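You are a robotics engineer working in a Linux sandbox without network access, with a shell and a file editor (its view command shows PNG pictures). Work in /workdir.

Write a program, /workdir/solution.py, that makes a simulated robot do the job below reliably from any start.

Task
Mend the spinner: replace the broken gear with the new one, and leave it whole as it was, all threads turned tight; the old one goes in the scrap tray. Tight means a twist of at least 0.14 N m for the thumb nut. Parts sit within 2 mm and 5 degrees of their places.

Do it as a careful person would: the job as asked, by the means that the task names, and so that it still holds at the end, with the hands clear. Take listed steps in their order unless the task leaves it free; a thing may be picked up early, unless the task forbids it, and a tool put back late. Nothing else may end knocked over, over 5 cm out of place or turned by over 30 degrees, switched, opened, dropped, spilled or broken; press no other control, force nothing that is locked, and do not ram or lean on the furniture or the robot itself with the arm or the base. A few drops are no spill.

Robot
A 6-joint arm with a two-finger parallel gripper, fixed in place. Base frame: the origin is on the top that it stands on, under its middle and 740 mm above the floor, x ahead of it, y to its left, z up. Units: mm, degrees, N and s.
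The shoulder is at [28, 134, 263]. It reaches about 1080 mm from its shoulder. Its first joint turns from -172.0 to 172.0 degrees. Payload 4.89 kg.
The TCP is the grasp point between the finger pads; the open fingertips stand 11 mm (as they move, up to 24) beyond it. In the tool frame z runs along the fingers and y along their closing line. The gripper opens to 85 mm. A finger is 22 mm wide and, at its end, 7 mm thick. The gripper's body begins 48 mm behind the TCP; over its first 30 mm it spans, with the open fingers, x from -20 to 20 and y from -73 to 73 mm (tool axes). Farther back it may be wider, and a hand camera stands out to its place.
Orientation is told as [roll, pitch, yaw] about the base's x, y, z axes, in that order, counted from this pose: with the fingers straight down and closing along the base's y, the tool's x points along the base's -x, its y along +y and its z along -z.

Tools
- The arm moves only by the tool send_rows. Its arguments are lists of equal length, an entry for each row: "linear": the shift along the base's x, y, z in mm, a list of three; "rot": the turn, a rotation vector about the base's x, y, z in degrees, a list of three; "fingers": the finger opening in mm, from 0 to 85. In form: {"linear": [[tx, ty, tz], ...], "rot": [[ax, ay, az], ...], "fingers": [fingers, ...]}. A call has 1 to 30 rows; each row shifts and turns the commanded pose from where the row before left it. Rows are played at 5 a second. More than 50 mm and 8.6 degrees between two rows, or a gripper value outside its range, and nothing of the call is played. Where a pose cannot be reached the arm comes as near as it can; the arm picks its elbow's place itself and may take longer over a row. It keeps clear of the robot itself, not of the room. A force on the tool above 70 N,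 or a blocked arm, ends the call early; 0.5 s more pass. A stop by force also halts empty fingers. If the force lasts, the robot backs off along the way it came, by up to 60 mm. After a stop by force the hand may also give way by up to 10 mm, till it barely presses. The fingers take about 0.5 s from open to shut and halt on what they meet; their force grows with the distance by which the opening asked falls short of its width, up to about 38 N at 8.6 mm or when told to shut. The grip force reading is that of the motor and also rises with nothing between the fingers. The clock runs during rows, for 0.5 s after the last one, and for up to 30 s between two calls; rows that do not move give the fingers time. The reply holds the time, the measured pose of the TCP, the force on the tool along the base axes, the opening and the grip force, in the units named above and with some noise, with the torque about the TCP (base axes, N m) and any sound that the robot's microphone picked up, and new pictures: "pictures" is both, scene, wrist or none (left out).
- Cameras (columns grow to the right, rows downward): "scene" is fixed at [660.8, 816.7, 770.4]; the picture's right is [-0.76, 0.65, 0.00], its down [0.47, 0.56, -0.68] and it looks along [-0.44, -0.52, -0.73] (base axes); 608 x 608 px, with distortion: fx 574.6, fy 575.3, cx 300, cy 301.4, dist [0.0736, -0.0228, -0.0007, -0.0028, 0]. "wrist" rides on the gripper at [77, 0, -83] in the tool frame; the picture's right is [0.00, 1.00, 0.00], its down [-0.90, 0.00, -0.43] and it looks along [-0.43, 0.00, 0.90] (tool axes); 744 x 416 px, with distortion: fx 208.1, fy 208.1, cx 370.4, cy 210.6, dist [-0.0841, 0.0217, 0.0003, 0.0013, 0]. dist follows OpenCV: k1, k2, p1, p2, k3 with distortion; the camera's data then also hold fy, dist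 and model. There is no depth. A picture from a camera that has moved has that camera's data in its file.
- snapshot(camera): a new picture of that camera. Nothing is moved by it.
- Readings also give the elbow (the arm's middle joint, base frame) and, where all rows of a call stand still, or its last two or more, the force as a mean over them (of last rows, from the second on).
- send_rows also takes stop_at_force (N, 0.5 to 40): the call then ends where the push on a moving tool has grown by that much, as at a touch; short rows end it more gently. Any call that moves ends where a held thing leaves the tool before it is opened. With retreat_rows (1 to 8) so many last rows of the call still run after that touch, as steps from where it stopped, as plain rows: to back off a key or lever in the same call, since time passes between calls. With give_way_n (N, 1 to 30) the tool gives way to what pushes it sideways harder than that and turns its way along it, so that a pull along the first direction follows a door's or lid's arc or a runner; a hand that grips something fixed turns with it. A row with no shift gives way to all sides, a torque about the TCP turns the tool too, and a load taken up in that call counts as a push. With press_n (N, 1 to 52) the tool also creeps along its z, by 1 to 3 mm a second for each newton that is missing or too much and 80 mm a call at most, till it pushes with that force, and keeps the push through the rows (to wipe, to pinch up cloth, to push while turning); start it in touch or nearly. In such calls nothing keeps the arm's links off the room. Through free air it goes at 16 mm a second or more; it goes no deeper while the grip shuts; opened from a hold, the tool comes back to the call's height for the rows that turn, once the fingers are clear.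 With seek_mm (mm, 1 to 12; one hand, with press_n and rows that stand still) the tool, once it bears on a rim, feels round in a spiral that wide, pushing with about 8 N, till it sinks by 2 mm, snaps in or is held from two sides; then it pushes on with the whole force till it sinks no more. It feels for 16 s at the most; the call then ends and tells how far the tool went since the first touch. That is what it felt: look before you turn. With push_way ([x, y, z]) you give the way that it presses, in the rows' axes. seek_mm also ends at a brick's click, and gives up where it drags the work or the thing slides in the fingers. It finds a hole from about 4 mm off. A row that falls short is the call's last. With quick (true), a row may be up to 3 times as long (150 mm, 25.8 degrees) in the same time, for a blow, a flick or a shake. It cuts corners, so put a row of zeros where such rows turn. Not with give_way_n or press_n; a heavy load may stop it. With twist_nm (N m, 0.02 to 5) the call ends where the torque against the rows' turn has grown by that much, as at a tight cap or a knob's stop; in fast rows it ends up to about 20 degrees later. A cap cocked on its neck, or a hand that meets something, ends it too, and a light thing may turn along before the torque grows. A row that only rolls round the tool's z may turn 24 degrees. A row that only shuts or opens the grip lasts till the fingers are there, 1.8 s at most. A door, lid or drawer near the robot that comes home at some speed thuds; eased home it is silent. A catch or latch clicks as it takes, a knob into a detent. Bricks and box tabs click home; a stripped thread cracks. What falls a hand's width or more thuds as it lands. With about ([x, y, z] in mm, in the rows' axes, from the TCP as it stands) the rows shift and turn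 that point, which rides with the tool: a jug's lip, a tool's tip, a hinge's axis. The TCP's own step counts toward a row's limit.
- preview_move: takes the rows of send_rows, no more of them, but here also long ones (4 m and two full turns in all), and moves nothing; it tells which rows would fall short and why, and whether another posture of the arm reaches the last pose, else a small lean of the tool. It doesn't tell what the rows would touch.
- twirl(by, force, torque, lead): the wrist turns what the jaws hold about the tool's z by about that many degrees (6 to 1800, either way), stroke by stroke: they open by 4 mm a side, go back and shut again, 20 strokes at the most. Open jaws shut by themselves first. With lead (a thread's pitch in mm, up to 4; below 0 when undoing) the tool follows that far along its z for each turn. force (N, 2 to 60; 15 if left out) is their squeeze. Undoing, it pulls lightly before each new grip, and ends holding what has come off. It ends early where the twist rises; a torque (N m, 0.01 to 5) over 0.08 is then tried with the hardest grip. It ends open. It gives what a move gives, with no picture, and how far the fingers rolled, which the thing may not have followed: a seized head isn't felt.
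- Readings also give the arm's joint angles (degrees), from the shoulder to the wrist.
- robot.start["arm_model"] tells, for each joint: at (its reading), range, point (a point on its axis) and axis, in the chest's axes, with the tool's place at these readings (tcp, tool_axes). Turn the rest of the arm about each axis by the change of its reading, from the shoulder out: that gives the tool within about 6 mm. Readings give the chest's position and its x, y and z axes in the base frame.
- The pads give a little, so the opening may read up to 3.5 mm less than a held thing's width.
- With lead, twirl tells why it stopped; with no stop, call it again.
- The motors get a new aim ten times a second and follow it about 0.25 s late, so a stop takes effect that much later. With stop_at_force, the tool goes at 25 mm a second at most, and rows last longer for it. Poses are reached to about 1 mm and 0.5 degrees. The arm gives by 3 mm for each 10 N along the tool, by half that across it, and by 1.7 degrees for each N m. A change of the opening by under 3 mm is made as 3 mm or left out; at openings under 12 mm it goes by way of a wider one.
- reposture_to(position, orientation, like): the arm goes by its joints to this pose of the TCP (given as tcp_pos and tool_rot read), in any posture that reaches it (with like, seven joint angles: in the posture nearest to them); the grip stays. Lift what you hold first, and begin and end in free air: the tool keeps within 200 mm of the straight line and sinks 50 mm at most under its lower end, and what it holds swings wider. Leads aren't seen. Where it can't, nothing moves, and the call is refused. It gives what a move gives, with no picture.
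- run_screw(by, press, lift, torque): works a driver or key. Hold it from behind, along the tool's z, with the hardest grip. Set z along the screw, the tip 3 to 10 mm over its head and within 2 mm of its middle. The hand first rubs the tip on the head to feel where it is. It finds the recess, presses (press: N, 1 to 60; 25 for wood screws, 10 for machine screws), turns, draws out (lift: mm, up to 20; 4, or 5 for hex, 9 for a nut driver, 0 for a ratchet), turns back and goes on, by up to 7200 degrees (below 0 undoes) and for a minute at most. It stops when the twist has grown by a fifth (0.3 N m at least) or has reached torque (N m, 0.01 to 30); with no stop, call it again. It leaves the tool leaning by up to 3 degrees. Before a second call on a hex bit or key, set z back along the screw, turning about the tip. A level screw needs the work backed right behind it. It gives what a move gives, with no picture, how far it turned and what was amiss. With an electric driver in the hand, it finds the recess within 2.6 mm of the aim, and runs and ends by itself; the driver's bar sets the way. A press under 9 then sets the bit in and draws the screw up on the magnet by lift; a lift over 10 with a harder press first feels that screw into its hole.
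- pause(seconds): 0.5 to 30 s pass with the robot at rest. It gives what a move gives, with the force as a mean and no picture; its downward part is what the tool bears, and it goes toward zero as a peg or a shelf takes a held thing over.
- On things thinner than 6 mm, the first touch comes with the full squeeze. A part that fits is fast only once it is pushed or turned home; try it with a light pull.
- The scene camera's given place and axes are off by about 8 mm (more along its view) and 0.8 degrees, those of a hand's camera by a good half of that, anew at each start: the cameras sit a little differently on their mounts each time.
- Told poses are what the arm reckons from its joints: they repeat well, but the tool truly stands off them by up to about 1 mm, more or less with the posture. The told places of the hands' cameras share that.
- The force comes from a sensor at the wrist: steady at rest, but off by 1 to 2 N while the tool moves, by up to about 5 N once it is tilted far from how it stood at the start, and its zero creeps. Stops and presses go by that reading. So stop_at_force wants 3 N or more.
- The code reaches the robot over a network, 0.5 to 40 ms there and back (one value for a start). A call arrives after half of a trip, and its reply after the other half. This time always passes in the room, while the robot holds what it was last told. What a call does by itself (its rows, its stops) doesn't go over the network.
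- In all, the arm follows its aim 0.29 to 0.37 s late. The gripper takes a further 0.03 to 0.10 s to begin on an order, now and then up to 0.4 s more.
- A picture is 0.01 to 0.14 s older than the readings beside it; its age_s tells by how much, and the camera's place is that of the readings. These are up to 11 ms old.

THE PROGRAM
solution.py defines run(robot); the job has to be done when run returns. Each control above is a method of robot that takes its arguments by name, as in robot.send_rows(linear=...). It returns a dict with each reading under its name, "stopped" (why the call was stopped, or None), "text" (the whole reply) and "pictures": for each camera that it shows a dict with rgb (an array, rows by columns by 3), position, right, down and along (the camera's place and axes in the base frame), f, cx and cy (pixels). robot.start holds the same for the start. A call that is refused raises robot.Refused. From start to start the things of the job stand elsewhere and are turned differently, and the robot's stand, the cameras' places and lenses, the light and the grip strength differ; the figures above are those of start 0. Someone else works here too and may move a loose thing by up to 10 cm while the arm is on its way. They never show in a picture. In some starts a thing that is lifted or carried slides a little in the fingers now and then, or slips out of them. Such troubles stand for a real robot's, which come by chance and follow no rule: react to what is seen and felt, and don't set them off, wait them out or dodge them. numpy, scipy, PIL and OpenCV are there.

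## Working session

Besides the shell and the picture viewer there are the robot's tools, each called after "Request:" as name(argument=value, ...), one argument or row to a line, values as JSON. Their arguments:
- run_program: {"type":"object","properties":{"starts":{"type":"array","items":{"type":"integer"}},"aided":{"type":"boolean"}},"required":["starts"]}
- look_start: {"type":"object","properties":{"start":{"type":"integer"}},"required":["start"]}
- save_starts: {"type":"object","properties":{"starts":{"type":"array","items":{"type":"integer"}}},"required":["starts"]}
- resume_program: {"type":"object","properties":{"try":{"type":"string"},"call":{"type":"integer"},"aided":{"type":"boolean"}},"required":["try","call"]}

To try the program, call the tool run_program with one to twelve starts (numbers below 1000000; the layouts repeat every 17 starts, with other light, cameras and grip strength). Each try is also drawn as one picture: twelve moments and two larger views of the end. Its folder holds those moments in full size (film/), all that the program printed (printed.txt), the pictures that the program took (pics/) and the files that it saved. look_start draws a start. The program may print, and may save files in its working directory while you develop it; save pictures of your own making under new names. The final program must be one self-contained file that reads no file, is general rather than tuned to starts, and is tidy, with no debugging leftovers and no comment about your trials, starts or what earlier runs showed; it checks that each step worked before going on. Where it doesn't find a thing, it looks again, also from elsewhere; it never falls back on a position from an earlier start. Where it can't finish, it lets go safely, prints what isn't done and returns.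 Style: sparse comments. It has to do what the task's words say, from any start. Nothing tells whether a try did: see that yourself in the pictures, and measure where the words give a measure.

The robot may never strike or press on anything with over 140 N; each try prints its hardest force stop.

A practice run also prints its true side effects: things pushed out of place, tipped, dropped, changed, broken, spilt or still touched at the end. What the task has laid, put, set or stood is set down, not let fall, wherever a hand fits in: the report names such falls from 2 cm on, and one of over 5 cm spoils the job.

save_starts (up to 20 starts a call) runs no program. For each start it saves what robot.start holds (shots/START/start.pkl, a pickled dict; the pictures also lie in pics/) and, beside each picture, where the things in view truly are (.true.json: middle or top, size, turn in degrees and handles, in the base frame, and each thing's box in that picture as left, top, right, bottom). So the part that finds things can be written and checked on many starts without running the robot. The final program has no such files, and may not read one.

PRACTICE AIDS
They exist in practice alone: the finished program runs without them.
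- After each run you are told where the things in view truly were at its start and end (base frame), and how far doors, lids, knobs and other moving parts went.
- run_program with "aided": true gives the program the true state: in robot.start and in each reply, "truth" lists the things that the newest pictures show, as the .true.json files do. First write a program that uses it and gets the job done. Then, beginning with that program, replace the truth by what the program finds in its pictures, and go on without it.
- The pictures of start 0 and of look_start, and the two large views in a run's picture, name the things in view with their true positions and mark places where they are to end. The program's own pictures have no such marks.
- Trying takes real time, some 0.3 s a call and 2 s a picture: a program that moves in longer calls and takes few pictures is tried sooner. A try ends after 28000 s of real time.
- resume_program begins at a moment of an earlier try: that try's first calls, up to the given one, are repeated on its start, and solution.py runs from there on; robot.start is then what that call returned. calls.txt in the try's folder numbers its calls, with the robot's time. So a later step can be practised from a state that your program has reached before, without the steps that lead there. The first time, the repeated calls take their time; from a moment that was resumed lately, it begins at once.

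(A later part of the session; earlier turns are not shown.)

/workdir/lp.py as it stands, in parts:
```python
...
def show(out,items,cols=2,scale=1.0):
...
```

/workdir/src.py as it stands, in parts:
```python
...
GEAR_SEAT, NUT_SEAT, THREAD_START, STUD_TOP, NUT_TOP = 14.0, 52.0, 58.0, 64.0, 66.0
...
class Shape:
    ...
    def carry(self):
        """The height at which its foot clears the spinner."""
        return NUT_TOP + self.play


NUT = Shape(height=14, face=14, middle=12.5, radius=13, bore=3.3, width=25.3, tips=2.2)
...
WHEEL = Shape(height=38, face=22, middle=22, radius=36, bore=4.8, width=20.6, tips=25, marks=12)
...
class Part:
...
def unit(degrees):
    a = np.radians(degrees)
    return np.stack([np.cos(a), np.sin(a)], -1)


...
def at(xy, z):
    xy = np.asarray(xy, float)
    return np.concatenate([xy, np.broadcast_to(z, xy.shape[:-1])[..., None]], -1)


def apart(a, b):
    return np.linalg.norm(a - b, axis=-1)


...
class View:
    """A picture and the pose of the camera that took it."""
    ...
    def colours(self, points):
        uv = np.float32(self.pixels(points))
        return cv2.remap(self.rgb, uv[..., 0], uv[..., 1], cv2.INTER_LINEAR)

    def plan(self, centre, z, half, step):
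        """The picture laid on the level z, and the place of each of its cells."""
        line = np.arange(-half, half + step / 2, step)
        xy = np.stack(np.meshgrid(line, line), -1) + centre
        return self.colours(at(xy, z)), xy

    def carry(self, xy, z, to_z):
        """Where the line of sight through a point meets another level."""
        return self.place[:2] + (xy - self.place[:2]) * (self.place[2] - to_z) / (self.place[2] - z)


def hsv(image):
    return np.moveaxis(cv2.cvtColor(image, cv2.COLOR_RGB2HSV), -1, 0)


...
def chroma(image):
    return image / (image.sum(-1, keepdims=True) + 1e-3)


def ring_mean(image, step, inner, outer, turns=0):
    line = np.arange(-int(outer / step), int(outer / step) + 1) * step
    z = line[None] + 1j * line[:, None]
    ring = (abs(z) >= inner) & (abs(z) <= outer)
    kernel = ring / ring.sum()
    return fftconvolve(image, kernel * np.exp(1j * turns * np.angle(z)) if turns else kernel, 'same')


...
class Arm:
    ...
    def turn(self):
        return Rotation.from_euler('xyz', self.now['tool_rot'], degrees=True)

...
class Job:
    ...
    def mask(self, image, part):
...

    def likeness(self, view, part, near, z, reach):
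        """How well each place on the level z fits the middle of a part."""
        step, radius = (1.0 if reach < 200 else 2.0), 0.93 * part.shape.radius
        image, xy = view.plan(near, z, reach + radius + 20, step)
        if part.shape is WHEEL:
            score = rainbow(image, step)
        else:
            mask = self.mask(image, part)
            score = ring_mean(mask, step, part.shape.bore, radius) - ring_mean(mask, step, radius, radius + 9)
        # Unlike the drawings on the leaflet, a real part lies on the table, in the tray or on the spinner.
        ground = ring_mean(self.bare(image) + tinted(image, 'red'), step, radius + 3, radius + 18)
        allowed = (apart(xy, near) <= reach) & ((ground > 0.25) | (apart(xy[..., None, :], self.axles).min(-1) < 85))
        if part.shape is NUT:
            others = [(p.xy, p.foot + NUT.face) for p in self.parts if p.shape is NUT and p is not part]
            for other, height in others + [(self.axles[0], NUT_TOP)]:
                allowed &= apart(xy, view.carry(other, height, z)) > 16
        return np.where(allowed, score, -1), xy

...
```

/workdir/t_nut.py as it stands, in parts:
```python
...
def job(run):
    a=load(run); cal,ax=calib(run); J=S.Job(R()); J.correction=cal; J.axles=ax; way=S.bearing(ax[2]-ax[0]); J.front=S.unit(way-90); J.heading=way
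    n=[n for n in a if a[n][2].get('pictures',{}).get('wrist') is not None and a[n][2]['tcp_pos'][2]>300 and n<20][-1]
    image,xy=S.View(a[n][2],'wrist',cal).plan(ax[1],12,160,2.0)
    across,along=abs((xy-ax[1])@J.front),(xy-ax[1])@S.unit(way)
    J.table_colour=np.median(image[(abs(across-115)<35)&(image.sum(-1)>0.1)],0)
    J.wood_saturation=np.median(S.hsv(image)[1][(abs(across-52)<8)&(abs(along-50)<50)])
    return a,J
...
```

```bash
cd /workdir && sed -n 830,1260p src.py
```

```text
        righting = 0 if part.shape is NUT else -min(part.tilt, 25) * np.cos(np.radians(grip.yaw - part.tilt_way))
        self.park(grip.lean + righting)

    def take_off(self, part):
        return self.unscrew(part) if part.shape is NUT else self.lift_off(part)

    def pick(self, part):
        """Gets a part into the upright hand, by way of a clear place if it lies awkwardly."""
        self.arm.opening = OPEN
        for _ in range(5):
            view = self.measure(part) if part.astray else None
            if self.on_axle(part):
                return self.take_off(part)
            view = view or self.locate(part)
            grip = self.stance(part, view)
            if part.shape is NUT and part.tilt >= 90:
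                self.right_nut(part, grip)
            elif part.foot or part.tilt or grip.lean or grip.shift or len(part.blocked) > 1:
                self.find_spot(part.shape)
                self.shift(part, grip)
            else:
                return self.take(part, view, grip)
        raise Trouble('the %s could not be taken' % part.name)

    def carry_over(self, xy, foot, yaw=None, lean=0.0, **options):
        yaw = self.heading if yaw is None else yaw
        top = at(xy, foot + self.held.shape.height)
        self.travel(top - attitude(yaw, lean).apply(self.hold), yaw, lean, **options)
        self.still_held()

    def set_down(self, floor):
        """Lowers the held part till it stands, and lets go if that is at the floor, allowing for a slide."""
        part = self.held
        touched = self.arm.sink(self.level(floor - 8), slow=13)
        self.still_held()
        dbg('set down', touched, self.foot())  #D
        if not touched or self.foot() > floor + part.shape.play + min(part.tilt, 45) / 5:
            return False
        self.let_go(self.top()[:2], floor)
        return True

    def let_go(self, xy, foot):
        part = self.held
        self.arm.release()
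        part.xy, part.foot, part.tilt, self.held = xy, foot, 0.0, None
        self.arm.rise(TRAVEL, pictures='wrist')

    def park(self, lean=0.0):
        """Stands the held part on the table."""
        part = self.held
        for _ in range(3):
            if self.spot is None:
                self.find_spot(part.shape)
            self.carry_over(self.spot, 35, lean=lean)
            if self.set_down(0):
                return
            self.spot = None
        raise Trouble('the %s could not be set down' % part.name)

    def lose(self):
        part, top = self.held, self.top()
        part.xy, part.foot, part.astray, self.held = top[:2], 0.0, True, None

    def clear_hand(self):
        """Gets the hand empty, open and clear."""
        if self.held:
            self.still_held()
            self.park(self.arm.lean)
        self.arm.release()
        self.arm.rise(max(TRAVEL, self.arm.aim[2]))

    def give_up(self):
        """Puts down what is held, right below if no place can be found for it."""
        try:
            self.clear_hand()
        except (Trouble, self.robot.Refused):
            if self.held and self.arm.width > SHUT + 2.5:
                with suppress(Lost):
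                    self.arm.sink(self.level(-2))
            self.held = None
            self.arm.release()
            self.arm.play([[0, 0, 15]] * 6, stop_at_force=15)

    # ---- nuts

    def right_nut(self, nut, grip):
        """Brings a nut that is upside down or on its side to open ground, and turns it up there."""
        self.find_spot(NUT, (140,), (-40, -100, 20, 80), (TURNING_LEAN, -TURNING_LEAN))
        self.shift(nut, grip)
        for _ in range(3):
            self.measure(nut)
            askew = wrap(nut.tilt_way - self.heading, 180) if nut.tilt == 90 else 0
            if nut.tilt < 90 or nut.foot or abs(askew) > 25 or apart(nut.xy, self.spot) > 35:
                return
            self.quarter_turn(nut, self.heading + askew)

    def quarter_turn(self, nut, yaw):
        """Grips a nut's head with the hand leant one way, and sets it down with the hand leant the other."""
        arm, lean = self.arm, TURNING_LEAN
        if nut.tilt == 180 or unit(yaw) @ unit(nut.tilt_way) < 0:
            lean = -lean
        head = at(nut.xy, (NUT.height - BOSS) / 2 if nut.tilt == 180 else NUT.width / 2)
        depth, clearance = 2.5, 1.5
        cos, sin = unit(TURNING_LEAN)
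        across = np.sign(lean) * ((head[2] - clearance - depth * cos) / sin - FINGER_HALF)
        pose = head + attitude(yaw, lean).apply([across, 0, FINGERTIP - depth])
        self.travel(at(pose[:2], TRAVEL), yaw, 0)
        arm.go(pose + [0, 0, 40], yaw, lean)
        nut.astray = True
        if arm.sink(pose[2], 4, slow=5):
            arm.play([[0, 0, 1]])
        if not self.shut_on(nut, pictures='both'):
            self.miss(nut)
        self.note_hold(nut)
        arm.rise(pose[2] + 22)
        arm.go(arm.aim, yaw, -lean)
        self.still_held()
        arm.sink(pose[2] - 4, 4, slow=12, pictures='both')
        self.let_go(self.top()[:2], 0.0)

    def regrip_nut(self, nut, wrist):
        """Grips a nut on its stud with the wrist joint turned to this angle. Gives the idle twist."""
        arm = self.arm
        if arm.opening != OPEN:
            arm.release()
        arm.roll(arm.wrist - wrist, still=0)
        arm.go(Grip().pose(nut), arm.yaw + arm.wrist - wrist, 0)
        idle = arm.twist
        if not self.shut_on(nut):
            self.miss(nut)
        return idle

    def unscrew(self, nut):
        arm = self.arm
        pose = Grip().pose(nut)
        self.travel(pose + [0, 0, 28])
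        if arm.sink(pose[2], slow=2):
            raise Trouble('the %s is blocked' % nut.name)
        for _ in range(14):
            self.regrip_nut(nut, WRIST_RANGE)
            arm.play([[0, 0, 0.9]], still=0)
            arm.roll(2 * WRIST_RANGE)
            nut.foot = min(nut.foot + 2 * WRIST_RANGE / 360, THREAD_START)
            if nut.foot > THREAD_START - 1.5:
                self.note_hold(nut)
                if not arm.play([[0, 0, 1.5]] * 8, stop_at_force=6):
                    arm.rise(self.level(NUT.carry))
                    arm.roll(self.heading - arm.yaw)
                    return
                self.held = None
        raise Trouble('the %s does not come off' % nut.name)

    def start_nut(self, nut, axle):
        """Sets the held nut on the first thread of its stud."""
        arm = self.arm
        self.carry_over(axle, NUT.carry, pictures='wrist')
        for _ in range(3):
            self.check_hold()
            arm.centre(axle, self.hold)
            arm.sink(self.level(THREAD_START - 3), slow=11)
            if self.foot() > THREAD_START + 2:
                arm.play(press_n=8, seek_mm=4)
            self.still_held()
            dbg('nut at', self.foot(), self.top()[:2] - axle)  #D
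            if abs(self.foot() - THREAD_START) < 2 and apart(self.top()[:2], axle) < 3:
                nut.xy, nut.foot, self.held = axle, NUT_SEAT + 1, None
                return
            arm.rise(self.level(STUD_TOP + 10), pictures='wrist')
        raise Trouble('the %s does not find its stud' % nut.name)

    def tighten(self, nut):
        """Runs a started nut down and turns it tight. Gives how far it turned."""
        arm = self.arm
        turned = 0.0
        for _ in range(14):
            before = arm.yaw
            firm = arm.roll(arm.wrist - WRIST_RANGE, 23 if turned < 1700 else 12, press_n=4, twist_nm=0.1)
            turned += before - arm.yaw
            idle = self.regrip_nut(nut, np.clip(arm.wrist, -90, 90) if firm else -WRIST_RANGE)
            twists = []
            for _ in range(30 if firm else 0):
                arm.roll(-1.5, still=2)
                twists.append(arm.twist - idle)
                if twists[-1] > TIGHT + 0.08 or sum(twists[-3:]) > 3 * TIGHT:
                    dbg('tight', turned, np.array(twists))  #D
                    arm.release()
                    arm.rise(TRAVEL - 20)
                    return turned
        raise Trouble('the %s does not get tight' % nut.name)

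    # ---- gears

    def lift_off(self, part):
        """Draws a gear off its axle."""
        arm = self.arm
        part.phase = marks(self.look(part.xy, ahead=0), part.shape, part.xy, part.foot)[0]
        pose = Grip().pose(part)
        self.travel(at(part.xy, max(pose[2] + 30, STUD_TOP + 36)))
        if arm.sink(pose[2], slow=2) or not self.shut_on(part):
            self.miss(part)
        self.note_hold(part)
        arm.go(at(arm.aim[:2], self.level(part.shape.carry)), pace=8)

    def slide_on(self, part, axle, clash):
        """Works the held gear down its axle and into mesh; at the height `clash` it would stand on teeth."""
        arm = self.arm
        arm.centre(axle, self.hold)
        idle = arm.force
        swings = [15, -8, -15, 8]
        if not arm.sink(self.level(NUT_SEAT - 6), 6, slow=10):
            arm.sink(self.level(GEAR_SEAT - 2.5), 8, slow=4)
        for _ in range(7):
            self.still_held()
            foot = self.foot()
            dbg('mount', foot, self.top()[:2] - axle, 'F', arm.force - idle)  #D
            if foot < GEAR_SEAT + 1.3:
                return
            if foot > NUT_SEAT - 2:
                arm.play(press_n=8, seek_mm=4)
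                continue
            if abs(foot - clash) < 2.5 and swings:
                arm.play([[0, 0, 2.5]])
                arm.roll(swings.pop(0), 5)
            else:
                arm.play([at(np.clip(0.15 * (arm.force - idle)[:2], -1, 1), 0)])
            arm.sink(self.level(GEAR_SEAT - 2.5), 8, slow=8)
        # Below this it may be seated already, having slid in the fingers.
        if self.foot() > GEAR_SEAT + 18:
            raise Trouble('the %s does not go down its axle' % part.name)

    # ---- the steps

    def remove(self, part):
        """Gets a part off the spinner and onto the table."""
        self.arm.opening = OPEN
        view = self.measure(part) if part.astray else None
        if part.foot or (part.tilt and part.shape is not NUT):
            self.find_spot(part.shape)
            if self.on_axle(part):
                self.take_off(part)
                self.park()
            else:
                self.shift(part, self.stance(part, view))

    def scrap(self, gear):
        view = self.look_at_tray()
        if gear.astray and self.in_tray(view, gear):
            return
        self.spot = None
        self.pick(gear)
        for _ in range(3):
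            self.carry_over(self.tray[0], TRAY_RIM + 20, pictures='wrist')
            if self.tray_below() and self.set_down(TRAY_FLOOR):
                gear.astray = True
                if self.in_tray(self.look_at_tray(), gear):
                    return
                break
            self.look_at_tray()
        raise Trouble('the %s is not in the tray' % gear.name)

    def tray_below(self):
        """Whether the part of the tray that shows beside the held gear is where it was."""
        image, xy = self.wrist_view().plan(self.tray[0], TRAY_RIM, 110, 2.0)
        behind = (self.tray[0] - xy) @ unit(self.arm.yaw)
        red = tinted(image, 'red') > 0
        shown = (behind > 34) & (behind < 100) & (red | self.bare(image))
        expected, red = shown & (inside(self.tray, xy) > 0), shown & red
        dbg('tray below', np.sum(expected & red) / np.sum(expected | red))  #D
        return np.sum(expected & red) > 0.65 * np.sum(expected | red)

    def in_tray(self, view, gear):
        found = self.search(view, gear, self.tray[0], 60)
        if found is None or inside(self.tray, found) < 32:
            return False
        gear.xy, gear.foot = found, TRAY_FLOOR
        return True

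    def mount(self, part, axle, phase, clash):
        self.pick(part)
        yaw = self.heading + wrap(phase - self.hold_phase - self.heading, 360 / part.shape.marks)
        self.carry_over(axle, part.shape.carry, yaw, pictures='wrist')
        self.check_hold()
        self.slide_on(part, axle, clash)
        self.let_go(axle, GEAR_SEAT)
        if height_on_axle(self.wrist_view(), part.shape, axle) > GEAR_SEAT + 4:
            part.astray = True
            raise Trouble('the %s is not seated' % part.name)

    def fasten(self, nut, axle):
        self.pick(nut)
        self.start_nut(nut, axle)
        turned = self.tighten(nut)
        nut.foot = NUT_SEAT
        if turned < 360 * (THREAD_START - NUT_SEAT - 1.5):
            raise Trouble('the %s got tight too early' % nut.name)

    def steps(self):
        yield 'find the spinner', self.survey, ()
        wheel_nut, gear_nut, wheel, old, new = self.parts
        _, gear_axle, wheel_axle = self.axles
        gear_phase, wheel_phase = old.phase, wheel.phase
        yield 'take off the wheel nut', self.remove, (wheel_nut,)
        yield 'take off the gear nut', self.remove, (gear_nut,)
        yield 'take off the colour wheel', self.remove, (wheel,)
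        yield 'put the broken gear in the tray', self.scrap, (old,)
        yield 'mount the new gear', self.mount, (new, gear_axle, gear_phase, 21.5)
        yield 'mount the colour wheel', self.mount, (wheel, wheel_axle, wheel_phase, 29.5)
        yield 'tighten the gear nut', self.fasten, (gear_nut, gear_axle)
        yield 'tighten the wheel nut', self.fasten, (wheel_nut, wheel_axle)

    def persist(self, step, arguments):
        for attempt in range(TRIES):
            try:
                if attempt:
                    self.clear_hand()
                return step(*arguments)
            except (Trouble, self.robot.Refused) as trouble:
                dbg('TROUBLE', trouble)  #D
                if self.held and isinstance(trouble, Lost):
                    self.lose()
                if attempt == TRIES - 1:
                    raise Trouble(trouble)


def run(robot):
    job = Job(robot)
    for name, step, arguments in job.steps():
        dbg('STEP', name)  #D
        try:
            job.persist(step, arguments)
        except Trouble as trouble:
            job.give_up()
            print('Not done: %s (%s), nor the steps after it.' % (name, trouble))
            return
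    job.arm.rise(220)
    print('The spinner is mended.')
```

```bash
cd /workdir && cat t_nut.py lp.py build.py devtail.py stress.py tr.sh; ls runs | tail -40
```

```text
from t_col import *
import sys
S.dbg=lambda *a:None
class R: start={'tcp_pos':[0,0,0],'tool_rot':[0,0,0]}
def job(run):
    a=load(run); cal,ax=calib(run); J=S.Job(R()); J.correction=cal; J.axles=ax; way=S.bearing(ax[2]-ax[0]); J.front=S.unit(way-90); J.heading=way
    n=[n for n in a if a[n][2].get('pictures',{}).get('wrist') is not None and a[n][2]['tcp_pos'][2]>300 and n<20][-1]
    image,xy=S.View(a[n][2],'wrist',cal).plan(ax[1],12,160,2.0)
    across,along=abs((xy-ax[1])@J.front),(xy-ax[1])@S.unit(way)
    J.table_colour=np.median(image[(abs(across-115)<35)&(image.sum(-1)>0.1)],0)
    J.wood_saturation=np.median(S.hsv(image)[1][(abs(across-52)<8)&(abs(along-50)<50)])
    return a,J
def one(run):
    a,J=job(run); nut=S.Part('n',S.NUT,'brass',J.axles[1]); TP=[];FP=[];SZ={0:[],180:[]}
    for n in a:
        r=a[n][2]
        if r.get('pictures',{}).get('wrist') is None or r['tcp_pos'][2]<120 or n>450: continue
        v=S.View(r,'wrist',J.correction); near=v.place[:2]+20*S.unit(r['tool_rot'][2]); reach=130 if r['tcp_pos'][2]<150 else 180 if r['tcp_pos'][2]<300 else 340
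        sc,xy=J.likeness(v,nut,near,14,reach); fp=sc.copy()
        for t in r['truth']:
            if t['name']=='thumb nut':
                c=np.array(t['centre']); p=v.carry(c[:2],c[2]+5,14); d=S.apart(xy,p); fp[d<22]=-1
                if S.apart(c[:2],J.axles[0])>5 and S.apart(p,near)<45 and r['gripper_width']>35:
                    TP.append((sc[d<8].max(),n))
                    if r['tcp_pos'][2]<140 and c[2]<50 and S.apart(p,near)<18:
                        h,sz=S.find_hole(v,c[:2],c[2]+7,3.3,4); SZ.setdefault(t['tilt'],[]).append(sz or 0)
        p,s=S.best(fp,xy); FP.append((s,n,tuple(np.round([(p-J.axles[1])@S.unit(J.heading),(p-J.axles[1])@J.front]).tolist())))
    return '%s wood %.2f TP min %s FP max %s sizes %s'%(run[4:],J.wood_saturation,[(round(float(x),2),n) for x,n in sorted(TP)[:2]],[(round(float(x),2),n,p) for x,n,p in sorted(FP)[-2:]],{k:(round(float(min(x)),2),round(float(max(x)),2)) for k,x in SZ.items() if x})
if __name__=='__main__':
    from multiprocessing import Pool
    for l in Pool(6).map(one,sorted(r[5:] for r in glob.glob(sys.argv[1]))): print(l)
import pickle,sys,numpy as np,cv2
def load(run): return {n:(name,kw,rep) for n,name,kw,rep in pickle.load(open('runs/%s/log.pkl'%run,'rb'))}
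def show(out,items,cols=2,scale=1.0):
    ims=[]
    for im in items:
        im=np.asarray(im)
        if im.dtype!=np.uint8: im=np.uint8(np.clip(im*255,0,255))
        if im.ndim==2: im=np.dstack([im]*3)
        ims.append(cv2.resize(im[...,::-1],None,fx=scale,fy=scale,interpolation=cv2.INTER_CUBIC))
    h=max(i.shape[0] for i in ims); w=max(i.shape[1] for i in ims)
    rows=(len(ims)+cols-1)//cols
    o=np.zeros((h*rows,w*cols,3),np.uint8)
    for k,i in enumerate(ims): o[k//cols*h:k//cols*h+i.shape[0],k%cols*w:k%cols*w+i.shape[1]]=i
    cv2.imwrite(out,o)
import sys
src=open('/workdir/src.py').read()
if 'final' in sys.argv:
    out=''.join(l for l in src.splitlines(True) if not l.rstrip().endswith('#D'))
else:
    out=src+open('/workdir/devtail.py').read()
    if 'stress' in sys.argv:
        out+="\nSEED=0; PER_PART=1; TOTAL=3; P_OVER=0.4; P_ELSE=0.1; WHICH=['wheel nut','gear nut','colour wheel','broken gear','new gear']\n"+'\n'.join(sys.argv[sys.argv.index('stress')+1:])+open('/workdir/stress.py').read()
compile(out,'solution.py','exec')
open('/workdir/solution.py','w').write(out)
print(len(out.splitlines()),'lines')


import pickle, traceback
_LOG = []; _TXT = []
def dbg(*a):
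    _TXT.append('   # ' + ' '.join(np.array2string(x, precision=2, suppress_small=True) if isinstance(x, np.ndarray) else ('%.2f' % x if isinstance(x, (float, np.floating)) else str(x)) for x in a))
    if a[0] in ('measured', 'DROP'):
        for _, _, _, r in _LOG[::-1]:
            if r.get('truth'):
                key = a[1].split()[-1] if 'nut' in a[1] else a[1]
                _TXT.append('   # TRUE ' + '; '.join('%s tilt %s z%s' % (t['centre'], t.get('tilt'), t.get('foot_top_z')) for t in r['truth'] if key in t['name']))
                break
class _Rec:
    def __init__(s, r): s._r = r; s.start = r.start; s.Refused = r.Refused; s.n = 0
    def __getattr__(s, name):
        def f(**kw):
            rep = getattr(s._r, name)(**kw); s.n += 1
            opt = {k: v for k, v in kw.items() if k not in ('linear', 'rot', 'fingers')}
            t = '%d %s' % (s.n, name[:7])
            if 'linear' in kw: t += ' n%d d%s r%s f%s' % (len(kw['linear']), np.round(np.sum(kw['linear'], 0), 1).tolist(), np.round(np.sum(kw['rot'], 0), 1).tolist(), kw['fingers'][-1])
            t += ' %s' % (opt or '')
            if 'tcp_pos' in rep: t += ' -> t%s p%s r%s F%s T%s w%s' % (rep['clock'], list(rep['tcp_pos']), list(rep['tool_rot']), list(rep.get('mean force', rep['force'])), rep['wrist_torque'][2], rep['gripper_width'])
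            else: t += ' -> ' + rep['text'][:90]
            if rep['stopped']: t += ' STOP ' + rep['stopped'][:170]
            extra = [k for k in rep if k not in ('stopped', 'text', 'clock', 'tcp_pos', 'tool_rot', 'force', 'mean force', 'wrist_torque', 'gripper_width', 'gripper_force', 'joint angles', 'elbow', 'pictures', 'truth', 'chest position', 'chest axes', 'every row is in reach') and not k.startswith('joints allow')]
            if 'tcp_pos' in rep and extra: t += ' EXTRA ' + str({k: rep[k] for k in extra})[:200]
            _TXT.append(t.replace('np.float64', ''))
            _LOG.append((s.n, name, kw, rep))
            return rep
        return f
_run = run
def run(robot):
    try: _run(_Rec(robot))
    except Exception:
        _TXT.append(traceback.format_exc()); print(traceback.format_exc()[-600:])
    open('trace.txt', 'w').write('\n'.join(_TXT) + '\n')
    pickle.dump(_LOG, open('log.pkl', 'wb'))

_jobs = []
_init = Job.__init__
def _init2(self, robot):
    _init(self, robot); _jobs.append(self)
    self.rng = np.random.default_rng(int(robot.start['pictures']['scene']['f'] * 1000) + SEED); self.drops = {}
Job.__init__ = _init2
_play = Arm.play
def _play2(self, shifts=(), turns=None, still=2, **options):
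    job = _jobs[-1]; shifts = np.reshape(shifts, (-1, 3))
    if job.held and self.opening == SHUT and len(shifts) >= 3 and not (set(options) - {'pictures'}) and np.linalg.norm(shifts.sum(0)) > 25 \
            and job.drops.get(job.held.name, 0) < PER_PART and sum(job.drops.values()) < TOTAL and job.held.name in WHICH:
        k = job.rng.integers(1, len(shifts))
        p = self.aim + shifts[:k + 1].sum(0)
        over = apart(job.axles, p[:2]).min() < 70
        foot = job.foot() + shifts[:k + 1, 2].sum()
        if job.rng.random() < (P_OVER if over else P_ELSE) and foot > job.held.foot + 25:
            job.drops[job.held.name] = job.drops.get(job.held.name, 0) + 1
            n = min(k + 2, len(shifts))
            turns = np.zeros_like(shifts) if turns is None else turns
            f = [SHUT] * k + [self.width + 6] * (n - k + 2)
            z = np.zeros((2, 3))
            self.now = self.robot.send_rows(linear=np.vstack([shifts[:n], z]).tolist(), rot=np.vstack([turns[:n], z]).tolist(), fingers=f)
            self.now = self.robot.send_rows(linear=z.tolist(), rot=z.tolist(), fingers=[SHUT] * 2, pictures='both')
            self.aim, self.aim_turn = self.position, self.turn
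            dbg('DROP', job.held.name, p, 'foot', foot, [(t['name'], t.get('middle')) for t in self.now.get('truth', []) if job.held.name.split()[-1] in t['name']] if 0 else '')
            raise Lost('dropped')
    return _play(self, shifts, turns, still, **options)
Arm.play = _play2
#!/bin/bash
# tr.sh rundir from to : compact trace between call numbers
awk -v a=$2 -v b=$3 '{ if ($1+0>0) n=$1+0; if (n>=a && n<=b) print }' $1/trace.txt | grep -v preview | sed "s/stopped in row/row/; s/the force on the tool changed by as much as was asked.*/FORCE/; s/send_ro //; s/, /,/g; s/r\[-\?0.[0-9],-\?0.[0-9],-\?0.[0-9]\] f/f/; s/'pictures': 'wrist'/PIC/; s/stop_at_force/saf/; s/-0\.0\([],]\)/0\1/g; s/\([[,]\)0\.0/\10/g; s/  */ /g; s/; the commanded.*//" | cut -c1-${4:-200}
009_start15
009_start2
009_start3
009_start4
009_start5
009_start6
009_start8
009_start9
010_start15
010_start9
011_start0
011_start4
011_start9
012_start0
012_start1
012_start11
012_start12
012_start15
012_start16
012_start2
012_start3
012_start5
012_start6
012_start7
012_start9
013_start10
013_start13
013_start14
013_start17
013_start18
013_start19
013_start20
013_start22
013_start23
013_start4
013_start8
013_start9
014_start19
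015_start19
016_start19
```

```bash
cd /workdir && python3 build.py && time python3 t_nut.py 'runs/01[23]_*' 2>&1 | cut -c1-260
```

```text
1202 lines
start0 wood 0.48 TP min [(0.44, 6), (0.48, 11)] FP max [(0.53, 130, (48.0, -25.0)), (0.64, 222, (111.0, -50.0))] sizes {0: (2.86, 2.93)}
start1 wood 0.48 TP min [(0.45, 6), (0.56, 11)] FP max [(0.5, 70, (74.0, 14.0)), (0.75, 192, (102.0, -45.0))] sizes {0: (2.87, 2.9)}
start11 wood 0.39 TP min [(0.49, 6), (0.53, 11)] FP max [(0.47, 143, (-94.0, -12.0)), (0.52, 257, (75.0, 4.0))] sizes {0: (2.83, 2.88)}
start12 wood 0.44 TP min [(0.51, 11), (0.52, 6)] FP max [(0.56, 129, (46.0, -25.0)), (0.7, 187, (108.0, -52.0))] sizes {0: (2.96, 3.02)}
start15 wood 0.50 TP min [(0.54, 11), (0.54, 6)] FP max [(0.79, 261, (67.0, 8.0)), (0.79, 14, (66.0, 11.0))] sizes {0: (2.93, 2.95)}
start16 wood 0.43 TP min [(0.48, 6), (0.49, 11)] FP max [(0.66, 70, (76.0, 11.0)), (0.71, 68, (76.0, 10.0))] sizes {0: (2.83, 2.86)}
start2 wood 0.57 TP min [(0.44, 6), (0.58, 11)] FP max [(0.65, 221, (101.0, -49.0)), (0.69, 206, (98.0, -47.0))] sizes {0: (2.77, 2.79)}
start3 wood 0.44 TP min [(0.5, 6), (0.53, 11)] FP max [(0.55, 194, (56.0, -24.0)), (0.69, 189, (104.0, -46.0))] sizes {0: (2.91, 2.94)}
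start5 wood 0.49 TP min [(0.35, 11), (0.51, 6)] FP max [(0.8, 68, (76.0, 10.0)), (0.81, 265, (68.0, 9.0))] sizes {0: (2.8, 2.85)}
start6 wood 0.51 TP min [(0.54, 6), (0.55, 11)] FP max [(0.58, 129, (48.0, -26.0)), (0.74, 186, (102.0, -47.0))] sizes {0: (2.92, 3.02)}
start7 wood 0.41 TP min [(0.45, 6), (0.51, 11)] FP max [(0.79, 139, (-53.0, 150.0)), (0.81, 70, (75.0, 9.0))] sizes {0: (2.93, 2.97)}
start9 wood 0.47 TP min [(0.53, 6), (0.53, 11)] FP max [(0.53, 14, (63.0, 11.0)), (0.55, 129, (48.0, -25.0))] sizes {}
start10 wood 0.49 TP min [(0.55, 6), (0.57, 11)] FP max [(0.57, 129, (48.0, -25.0)), (0.73, 240, (104.0, -56.0))] sizes {0: (2.81, 2.87)}
start13 wood 0.49 TP min [(0.49, 6), (0.51, 11)] FP max [(0.55, 130, (46.0, -25.0)), (0.69, 201, (105.0, -48.0))] sizes {0: (2.99, 3.01)}
start14 wood 0.42 TP min [(0.43, 6), (0.51, 11)] FP max [(0.92, 380, (-12.0, 159.0)), (0.93, 384, (68.0, 126.0))] sizes {0: (2.97, 2.97), 180: (3.48, 3.62)}
start17 wood 0.52 TP min [(0.47, 6), (0.6, 11)] FP max [(0.62, 222, (74.0, 27.0)), (0.65, 217, (108.0, -39.0))] sizes {0: (2.74, 2.76)}
start18 wood 0.55 TP min [(0.47, 6), (0.49, 11)] FP max [(0.59, 129, (47.0, -26.0)), (0.64, 191, (112.0, -50.0))] sizes {0: (3.05, 3.11)}
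start19 wood 0.40 TP min [(0.5, 6), (0.52, 11)] FP max [(0.48, 127, (-101.0, -12.0)), (0.73, 184, (103.0, -46.0))] sizes {0: (3.04, 3.05)}
start20 wood 0.47 TP min [(0.49, 6), (0.52, 11)] FP max [(0.68, 142, (-18.0, 105.0)), (0.74, 257, (50.0, 9.0))] sizes {0: (2.86, 2.9)}
start22 wood 0.47 TP min [(0.53, 6), (0.54, 11)] FP max [(0.37, 142, (47.0, -39.0)), (0.48, 233, (-100.0, -12.0))] sizes {}
start23 wood 0.52 TP min [(0.5, 6), (0.54, 11)] FP max [(0.61, 130, (48.0, -25.0)), (0.63, 184, (113.0, -42.0))] sizes {0: (2.77, 2.77)}
start4 wood 0.48 TP min [(0.54, 11), (0.54, 6)] FP max [(0.56, 129, (46.0, -26.0)), (0.75, 180, (104.0, -47.0))] sizes {0: (3.06, 3.07)}
start8 wood 0.38 TP min [(0.51, 6), (0.53, 11)] FP max [(0.43, 236, (-96.0, -15.0)), (0.47, 218, (-92.0, -17.0))] sizes {0: (2.87, 3.0)}
start9 wood 0.47 TP min [(0.53, 6), (0.53, 11)] FP max [(0.54, 280, (54.0, -29.0)), (0.75, 256, (104.0, -44.0))] sizes {0: (2.9, 2.94)}
real	0m27.602s
user	0m48.521s
sys	0m3.770s
```

```bash
cd /workdir && cat > t_fp.py <<'E'
from t_nut import *
items=[]
for run,n,p in [('012_start1',192,(102,-45)),('012_start15',261,(67,8)),('012_start5',68,(76,10)),('012_start7',139,(-53,150)),('013_start10',129,(48,-25)),('013_start8',236,(-96,-15)),('013_start20',257,(50,9)),('013_start17',222,(74,27))]:
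    a,J=job(run); r=a[n][2]; v=S.View(r,'wrist',J.correction)
    xy=J.axles[1]+p[0]*S.unit(J.heading)+p[1]*J.front
    im,c=v.plan(xy,14,60,0.5)
    m=J.mask(im,S.Part('n',S.NUT,'brass',xy))
    h,s,val=S.hsv(im); d=S.apart(c,xy)<8
    print(run,n,r['tcp_pos'],r['gripper_width'],np.median(h[d]),np.median(s[d]),np.median(val[d]),J.wood_saturation)
    items+=[im,m]
show('pics/fp.png',items,4,1.0)
E
python3 t_fp.py
```

```text
012_start1 192 [518.0, 475.5, 131.5] 20.7 49.47633 0.77711546 0.64034927 0.4751128
012_start15 261 [156.1, 774.6, 129.9] 40.3 57.142174 0.8204498 0.9973116 0.49742398
012_start5 68 [205.9, 718.3, 129.9] 40.5 52.15567 0.7742249 0.99846816 0.49499878
012_start7 139 [207.0, 578.3, 130.1] 40.0 38.36369 0.70091695 0.995818 0.4120091
013_start10 129 [635.5, -466.2, 129.6] 40.4 49.158123 0.8304827 0.7775582 0.48549074
013_start8 236 [344.7, -347.3, 129.8] 40.0 47.586075 0.70031196 0.501103 0.3806805
013_start20 257 [305.4, 704.4, 129.7] 40.0 50.879482 0.82769597 0.9988626 0.46930987
013_start17 222 [129.0, 601.9, 129.9] 40.0 47.787506 0.8298595 0.8472043 0.5212647
```

View /workdir/pics/fp.png

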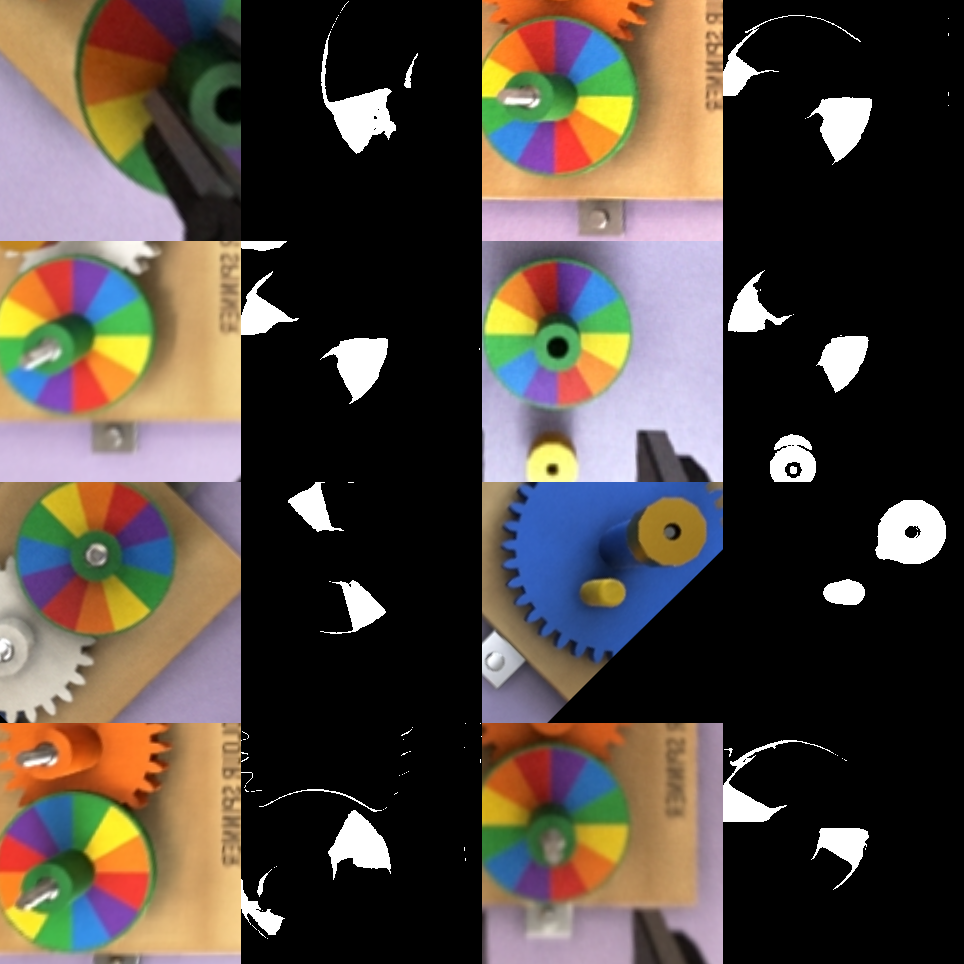

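```bash
cd /workdir && python3 - <<'E'
s=open('src.py').read()
old="""            mask = self.mask(image, part)
            score = ring_mean(mask, step, part.shape.bore, radius)"""
new="""            mask = self.mask(image, part)
            if part.shape is NUT:
                mask[self.on_sectors(view, image, xy, z)] = 0
            score = ring_mean(mask, step, part.shape.bore, radius)"""
assert old in s
s=s.replace(old,new)
old="""    def likeness(self, view, part, near, z, reach):"""
new='''    def on_sectors(self, view, image, xy, z):
        """Where a plan shows the mounted wheel's own face, which is the same after half a turn."""
        face = GEAR_SEAT + WHEEL.face
        offset = view.carry(xy, z, face) - self.axles[2]
        twin = view.colours(at(self.axles[2] - offset, face))
        return (np.linalg.norm(offset, axis=-1) < WHEEL.radius) & (apart(chroma(image), chroma(twin)) < 0.04)

    def likeness(self, view, part, near, z, reach):'''
s=s.replace(old,new)
open('src.py','w').write(s)
t=open('t_nut.py').read()
t=t.replace("r['tcp_pos'][2]<120 or n>450","r['tcp_pos'][2]<120 or n>450 or n<12 or r['gripper_width']<35 or not any('wheel' in t['name'] and S.apart(np.array(t['centre'][:2]),J.axles[2])<3 for t in r['truth'])")
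open('t_nut.py','w').write(t)
E
python3 build.py; python3 t_nut.py 'runs/01[23]_*' 2>&1 | cut -c1-200; grep -n "DROP\|TRUE" runs/013_start22/trace.txt | head
```

```text
1211 lines
start0 wood 0.48 TP min [(0.92, 229), (0.93, 239)] FP max [(0.29, 246, (-108.0, -6.0)), (0.47, 71, (-93.0, -13.0))] sizes {0: (2.86, 2.93)}
start1 wood 0.48 TP min [(0.92, 199), (0.94, 262)] FP max [(0.38, 70, (-109.0, -8.0)), (0.42, 126, (-103.0, -11.0))] sizes {0: (2.87, 2.9)}
start11 wood 0.39 TP min [(0.94, 257), (0.94, 193)] FP max [(0.38, 70, (-109.0, -10.0)), (0.46, 126, (-99.0, -11.0))] sizes {0: (2.83, 2.88)}
start12 wood 0.44 TP min [(0.94, 258), (0.94, 194)] FP max [(0.39, 70, (-109.0, -10.0)), (0.47, 126, (-98.0, -12.0))] sizes {0: (2.96, 3.02)}
start15 wood 0.50 TP min [(0.94, 191), (0.94, 261)] FP max [(0.6, 261, (67.0, 6.0)), (0.62, 14, (66.0, 10.0))] sizes {0: (2.93, 2.95)}
start16 wood 0.43 TP min [(0.94, 200), (0.95, 261)] FP max [(0.3, 70, (-109.0, -6.0)), (0.47, 127, (-100.0, -12.0))] sizes {0: (2.83, 2.86)}
start2 wood 0.57 TP min [(0.87, 308), (0.88, 245)] FP max [(0.43, 126, (-99.0, -12.0)), (0.48, 14, (59.0, 11.0))] sizes {0: (2.77, 2.79)}
start3 wood 0.44 TP min [(0.93, 226), (0.93, 206)] FP max [(0.37, 211, (-102.0, -9.0)), (0.49, 127, (-100.0, -13.0))] sizes {0: (2.91, 2.94)}
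start5 wood 0.49 TP min [(0.88, 199), (0.89, 265)] FP max [(0.4, 126, (-103.0, -11.0)), (0.54, 265, (92.0, 68.0))] sizes {0: (2.8, 2.85)}
start6 wood 0.51 TP min [(0.92, 240), (0.93, 299)] FP max [(0.46, 126, (-100.0, -12.0)), (0.48, 211, (-99.0, -11.0))] sizes {0: (2.92, 3.02)}
start7 wood 0.41 TP min [(0.95, 192), (0.95, 260)] FP max [(0.52, 260, (70.0, 5.0)), (0.62, 70, (91.0, 65.0))] sizes {0: (2.93, 2.97)}
start9 wood 0.47 TP min [] FP max [(0.43, 14, (63.0, 11.0)), (0.45, 126, (-101.0, -12.0))] sizes {}
start10 wood 0.49 TP min [(0.93, 307), (0.94, 247)] FP max [(0.4, 70, (-109.0, -10.0)), (0.42, 126, (-102.0, -11.0))] sizes {0: (2.81, 2.87)}
start13 wood 0.49 TP min [(0.94, 295), (0.94, 227)] FP max [(0.39, 70, (-109.0, -9.0)), (0.48, 127, (-98.0, -11.0))] sizes {0: (2.99, 3.01)}
start14 wood 0.42 TP min [(0.91, 287), (0.91, 353)] FP max [(0.46, 126, (-102.0, -11.0)), (0.52, 292, (88.0, 6.0))] sizes {0: (2.97, 2.97), 180: (3.48, 3.62)}
start17 wood 0.52 TP min [(0.87, 224), (0.89, 291)] FP max [(0.39, 70, (-103.0, -11.0)), (0.44, 224, (-95.0, -12.0))] sizes {0: (2.74, 2.76)}
start18 wood 0.55 TP min [(0.94, 202), (0.95, 219)] FP max [(0.47, 126, (-100.0, -12.0)), (0.5, 14, (62.0, 11.0))] sizes {0: (3.05, 3.11)}
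start19 wood 0.40 TP min [(0.64, 432), (0.95, 258)] FP max [(0.41, 360, (-107.0, -8.0)), (0.48, 127, (-101.0, -12.0))] sizes {0: (3.04, 3.05)}
start20 wood 0.47 TP min [(0.94, 332), (0.96, 257)] FP max [(0.46, 126, (-97.0, -12.0)), (0.46, 257, (50.0, 9.0))] sizes {0: (2.86, 2.9)}
start22 wood 0.47 TP min [(0.64, 236), (0.65, 348)] FP max [(0.34, 346, (40.0, -7.0)), (0.48, 233, (-100.0, -12.0))] sizes {}
start23 wood 0.52 TP min [(0.9, 256), (0.9, 191)] FP max [(0.44, 127, (-99.0, -13.0)), (0.45, 14, (60.0, 11.0))] sizes {0: (2.77, 2.77)}
start4 wood 0.48 TP min [(0.94, 254), (0.95, 187)] FP max [(0.41, 70, (-110.0, -9.0)), (0.47, 126, (-99.0, -12.0))] sizes {0: (3.06, 3.07)}
start8 wood 0.38 TP min [(0.95, 289), (0.95, 272)] FP max [(0.36, 70, (-113.0, -11.0)), (0.41, 126, (-99.0, -10.0))] sizes {0: (2.87, 3.0)}
start9 wood 0.47 TP min [(0.94, 282), (0.94, 341)] FP max [(0.41, 14, (64.0, 11.0)), (0.45, 126, (-98.0, -12.0))] sizes {0: (2.9, 2.94)}
139:   # DROP wheel nut [124.38 708.26 110.78] foot 85.01 
140:   # TRUE [80.0, 575.0, 59.0] tilt 0 z[52.0, 66.0]; [80.0, 648.0, 59.0] tilt 0 z[52.0, 66.0]; [106.0, 704.0, 43.0] tilt 1 z[35.0, 50.0]
156:   # TRUE [80.0, 575.0, 59.0] tilt 0 z[52.0, 66.0]; [80.0, 648.0, 59.0] tilt 0 z[52.0, 66.0]; [106.0, 704.0, 43.0] tilt 1 z[35.0, 50.0]
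175:   # TRUE [80.0, 575.0, 59.0] tilt 0 z[52.0, 66.0]; [80.0, 648.0, 59.0] tilt 0 z[52.0, 66.0]; [106.0, 704.0, 43.0] tilt 1 z[35.0, 50.0]
200:   # TRUE [80.0, 575.0, 59.0] tilt 0 z[52.0, 66.0]; [80.0, 648.0, 59.0] tilt 0 z[52.0, 66.0]; [106.0, 704.0, 43.0] tilt 1 z[35.0, 50.0]
219:   # TRUE [80.0, 575.0, 59.0] tilt 0 z[52.0, 66.0]; [80.0, 648.0, 59.0] tilt 0 z[52.0, 66.0]; [106.0, 704.0, 43.0] tilt 1 z[35.0, 50.0]
238:   # TRUE [80.0, 575.0, 59.0] tilt 0 z[52.0, 66.0]; [80.0, 648.0, 59.0] tilt 0 z[52.0, 66.0]; [106.0, 704.0, 43.0] tilt 1 z[35.0, 50.0]
257:   # TRUE [80.0, 575.0, 59.0] tilt 0 z[52.0, 66.0]; [80.0, 648.0, 59.0] tilt 0 z[52.0, 66.0]; [106.0, 704.0, 43.0] tilt 0 z[36.0, 50.0]
276:   # TRUE [80.0, 575.0, 59.0] tilt 0 z[52.0, 66.0]; [80.0, 648.0, 59.0] tilt 0 z[52.0, 66.0]; [106.0, 705.0, 43.0] tilt 0 z[36.0, 50.0]
368:   # TRUE [80.0, 703.0, 33.0] tilt 1 z[13.0, 52.0]
```

```bash
cd /workdir && cat > t_fp.py <<'E'
from t_nut import *
items=[]
for run,n,p in [('012_start15',14,(66,10)),('012_start15',261,(67,8)),('012_start7',70,(91,65)),('012_start5',265,(92,68)),('013_start22',236,(56,10)),('013_start19',432,(0,0)),('013_start14',292,(88,6)),('013_start18',14,(62,11))]:
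    a,J=job(run); r=a[n][2]; v=S.View(r,'wrist',J.correction)
    xy=J.axles[1]+p[0]*S.unit(J.heading)+p[1]*J.front
    if run=='013_start19': xy=v.place[:2]+20*S.unit(r['tool_rot'][2])
    im,c=v.plan(xy,14,60,0.5)
    m=J.mask(im,S.Part('n',S.NUT,'brass',xy)); m[J.on_sectors(v,im,c,14)]*=0.3
    h,s,val=S.hsv(im); d=S.apart(c,xy)<8
    print(run,n,r['tcp_pos'],r['gripper_width'],np.median(h[d]),np.median(s[d]),np.median(val[d]),J.wood_saturation)
    items+=[im,m]
show('pics/fp.png',items,4,1.0)
E
python3 t_fp.py
```

```text
012_start15 14 [155.7, 774.9, 160.1] 85.1 58.307785 0.8094974 0.99675244 0.49742398
012_start15 261 [156.1, 774.6, 129.9] 40.3 57.142174 0.8204498 0.9973116 0.49742398
012_start7 70 [204.3, 705.1, 160.3] 40.5 46.72841 0.32411063 0.99669117 0.4120091
012_start5 265 [205.9, 774.0, 130.1] 40.5 46.43661 0.3599917 0.9992647 0.49499878
013_start22 236 [80.6, 779.2, 129.9] 40.0 117.39613 0.5384013 0.4213235 0.4683987
013_start19 432 [107.2, 733.1, 230.0] 40.5 26.90256 0.6719256 0.41482845 0.3969962
013_start14 292 [229.8, 637.8, 129.9] 40.3 29.029116 0.7883277 0.9268383 0.42237365
013_start18 14 [659.0, 438.6, 160.1] 85.1 49.61942 0.8658502 0.89411765 0.5530299
```

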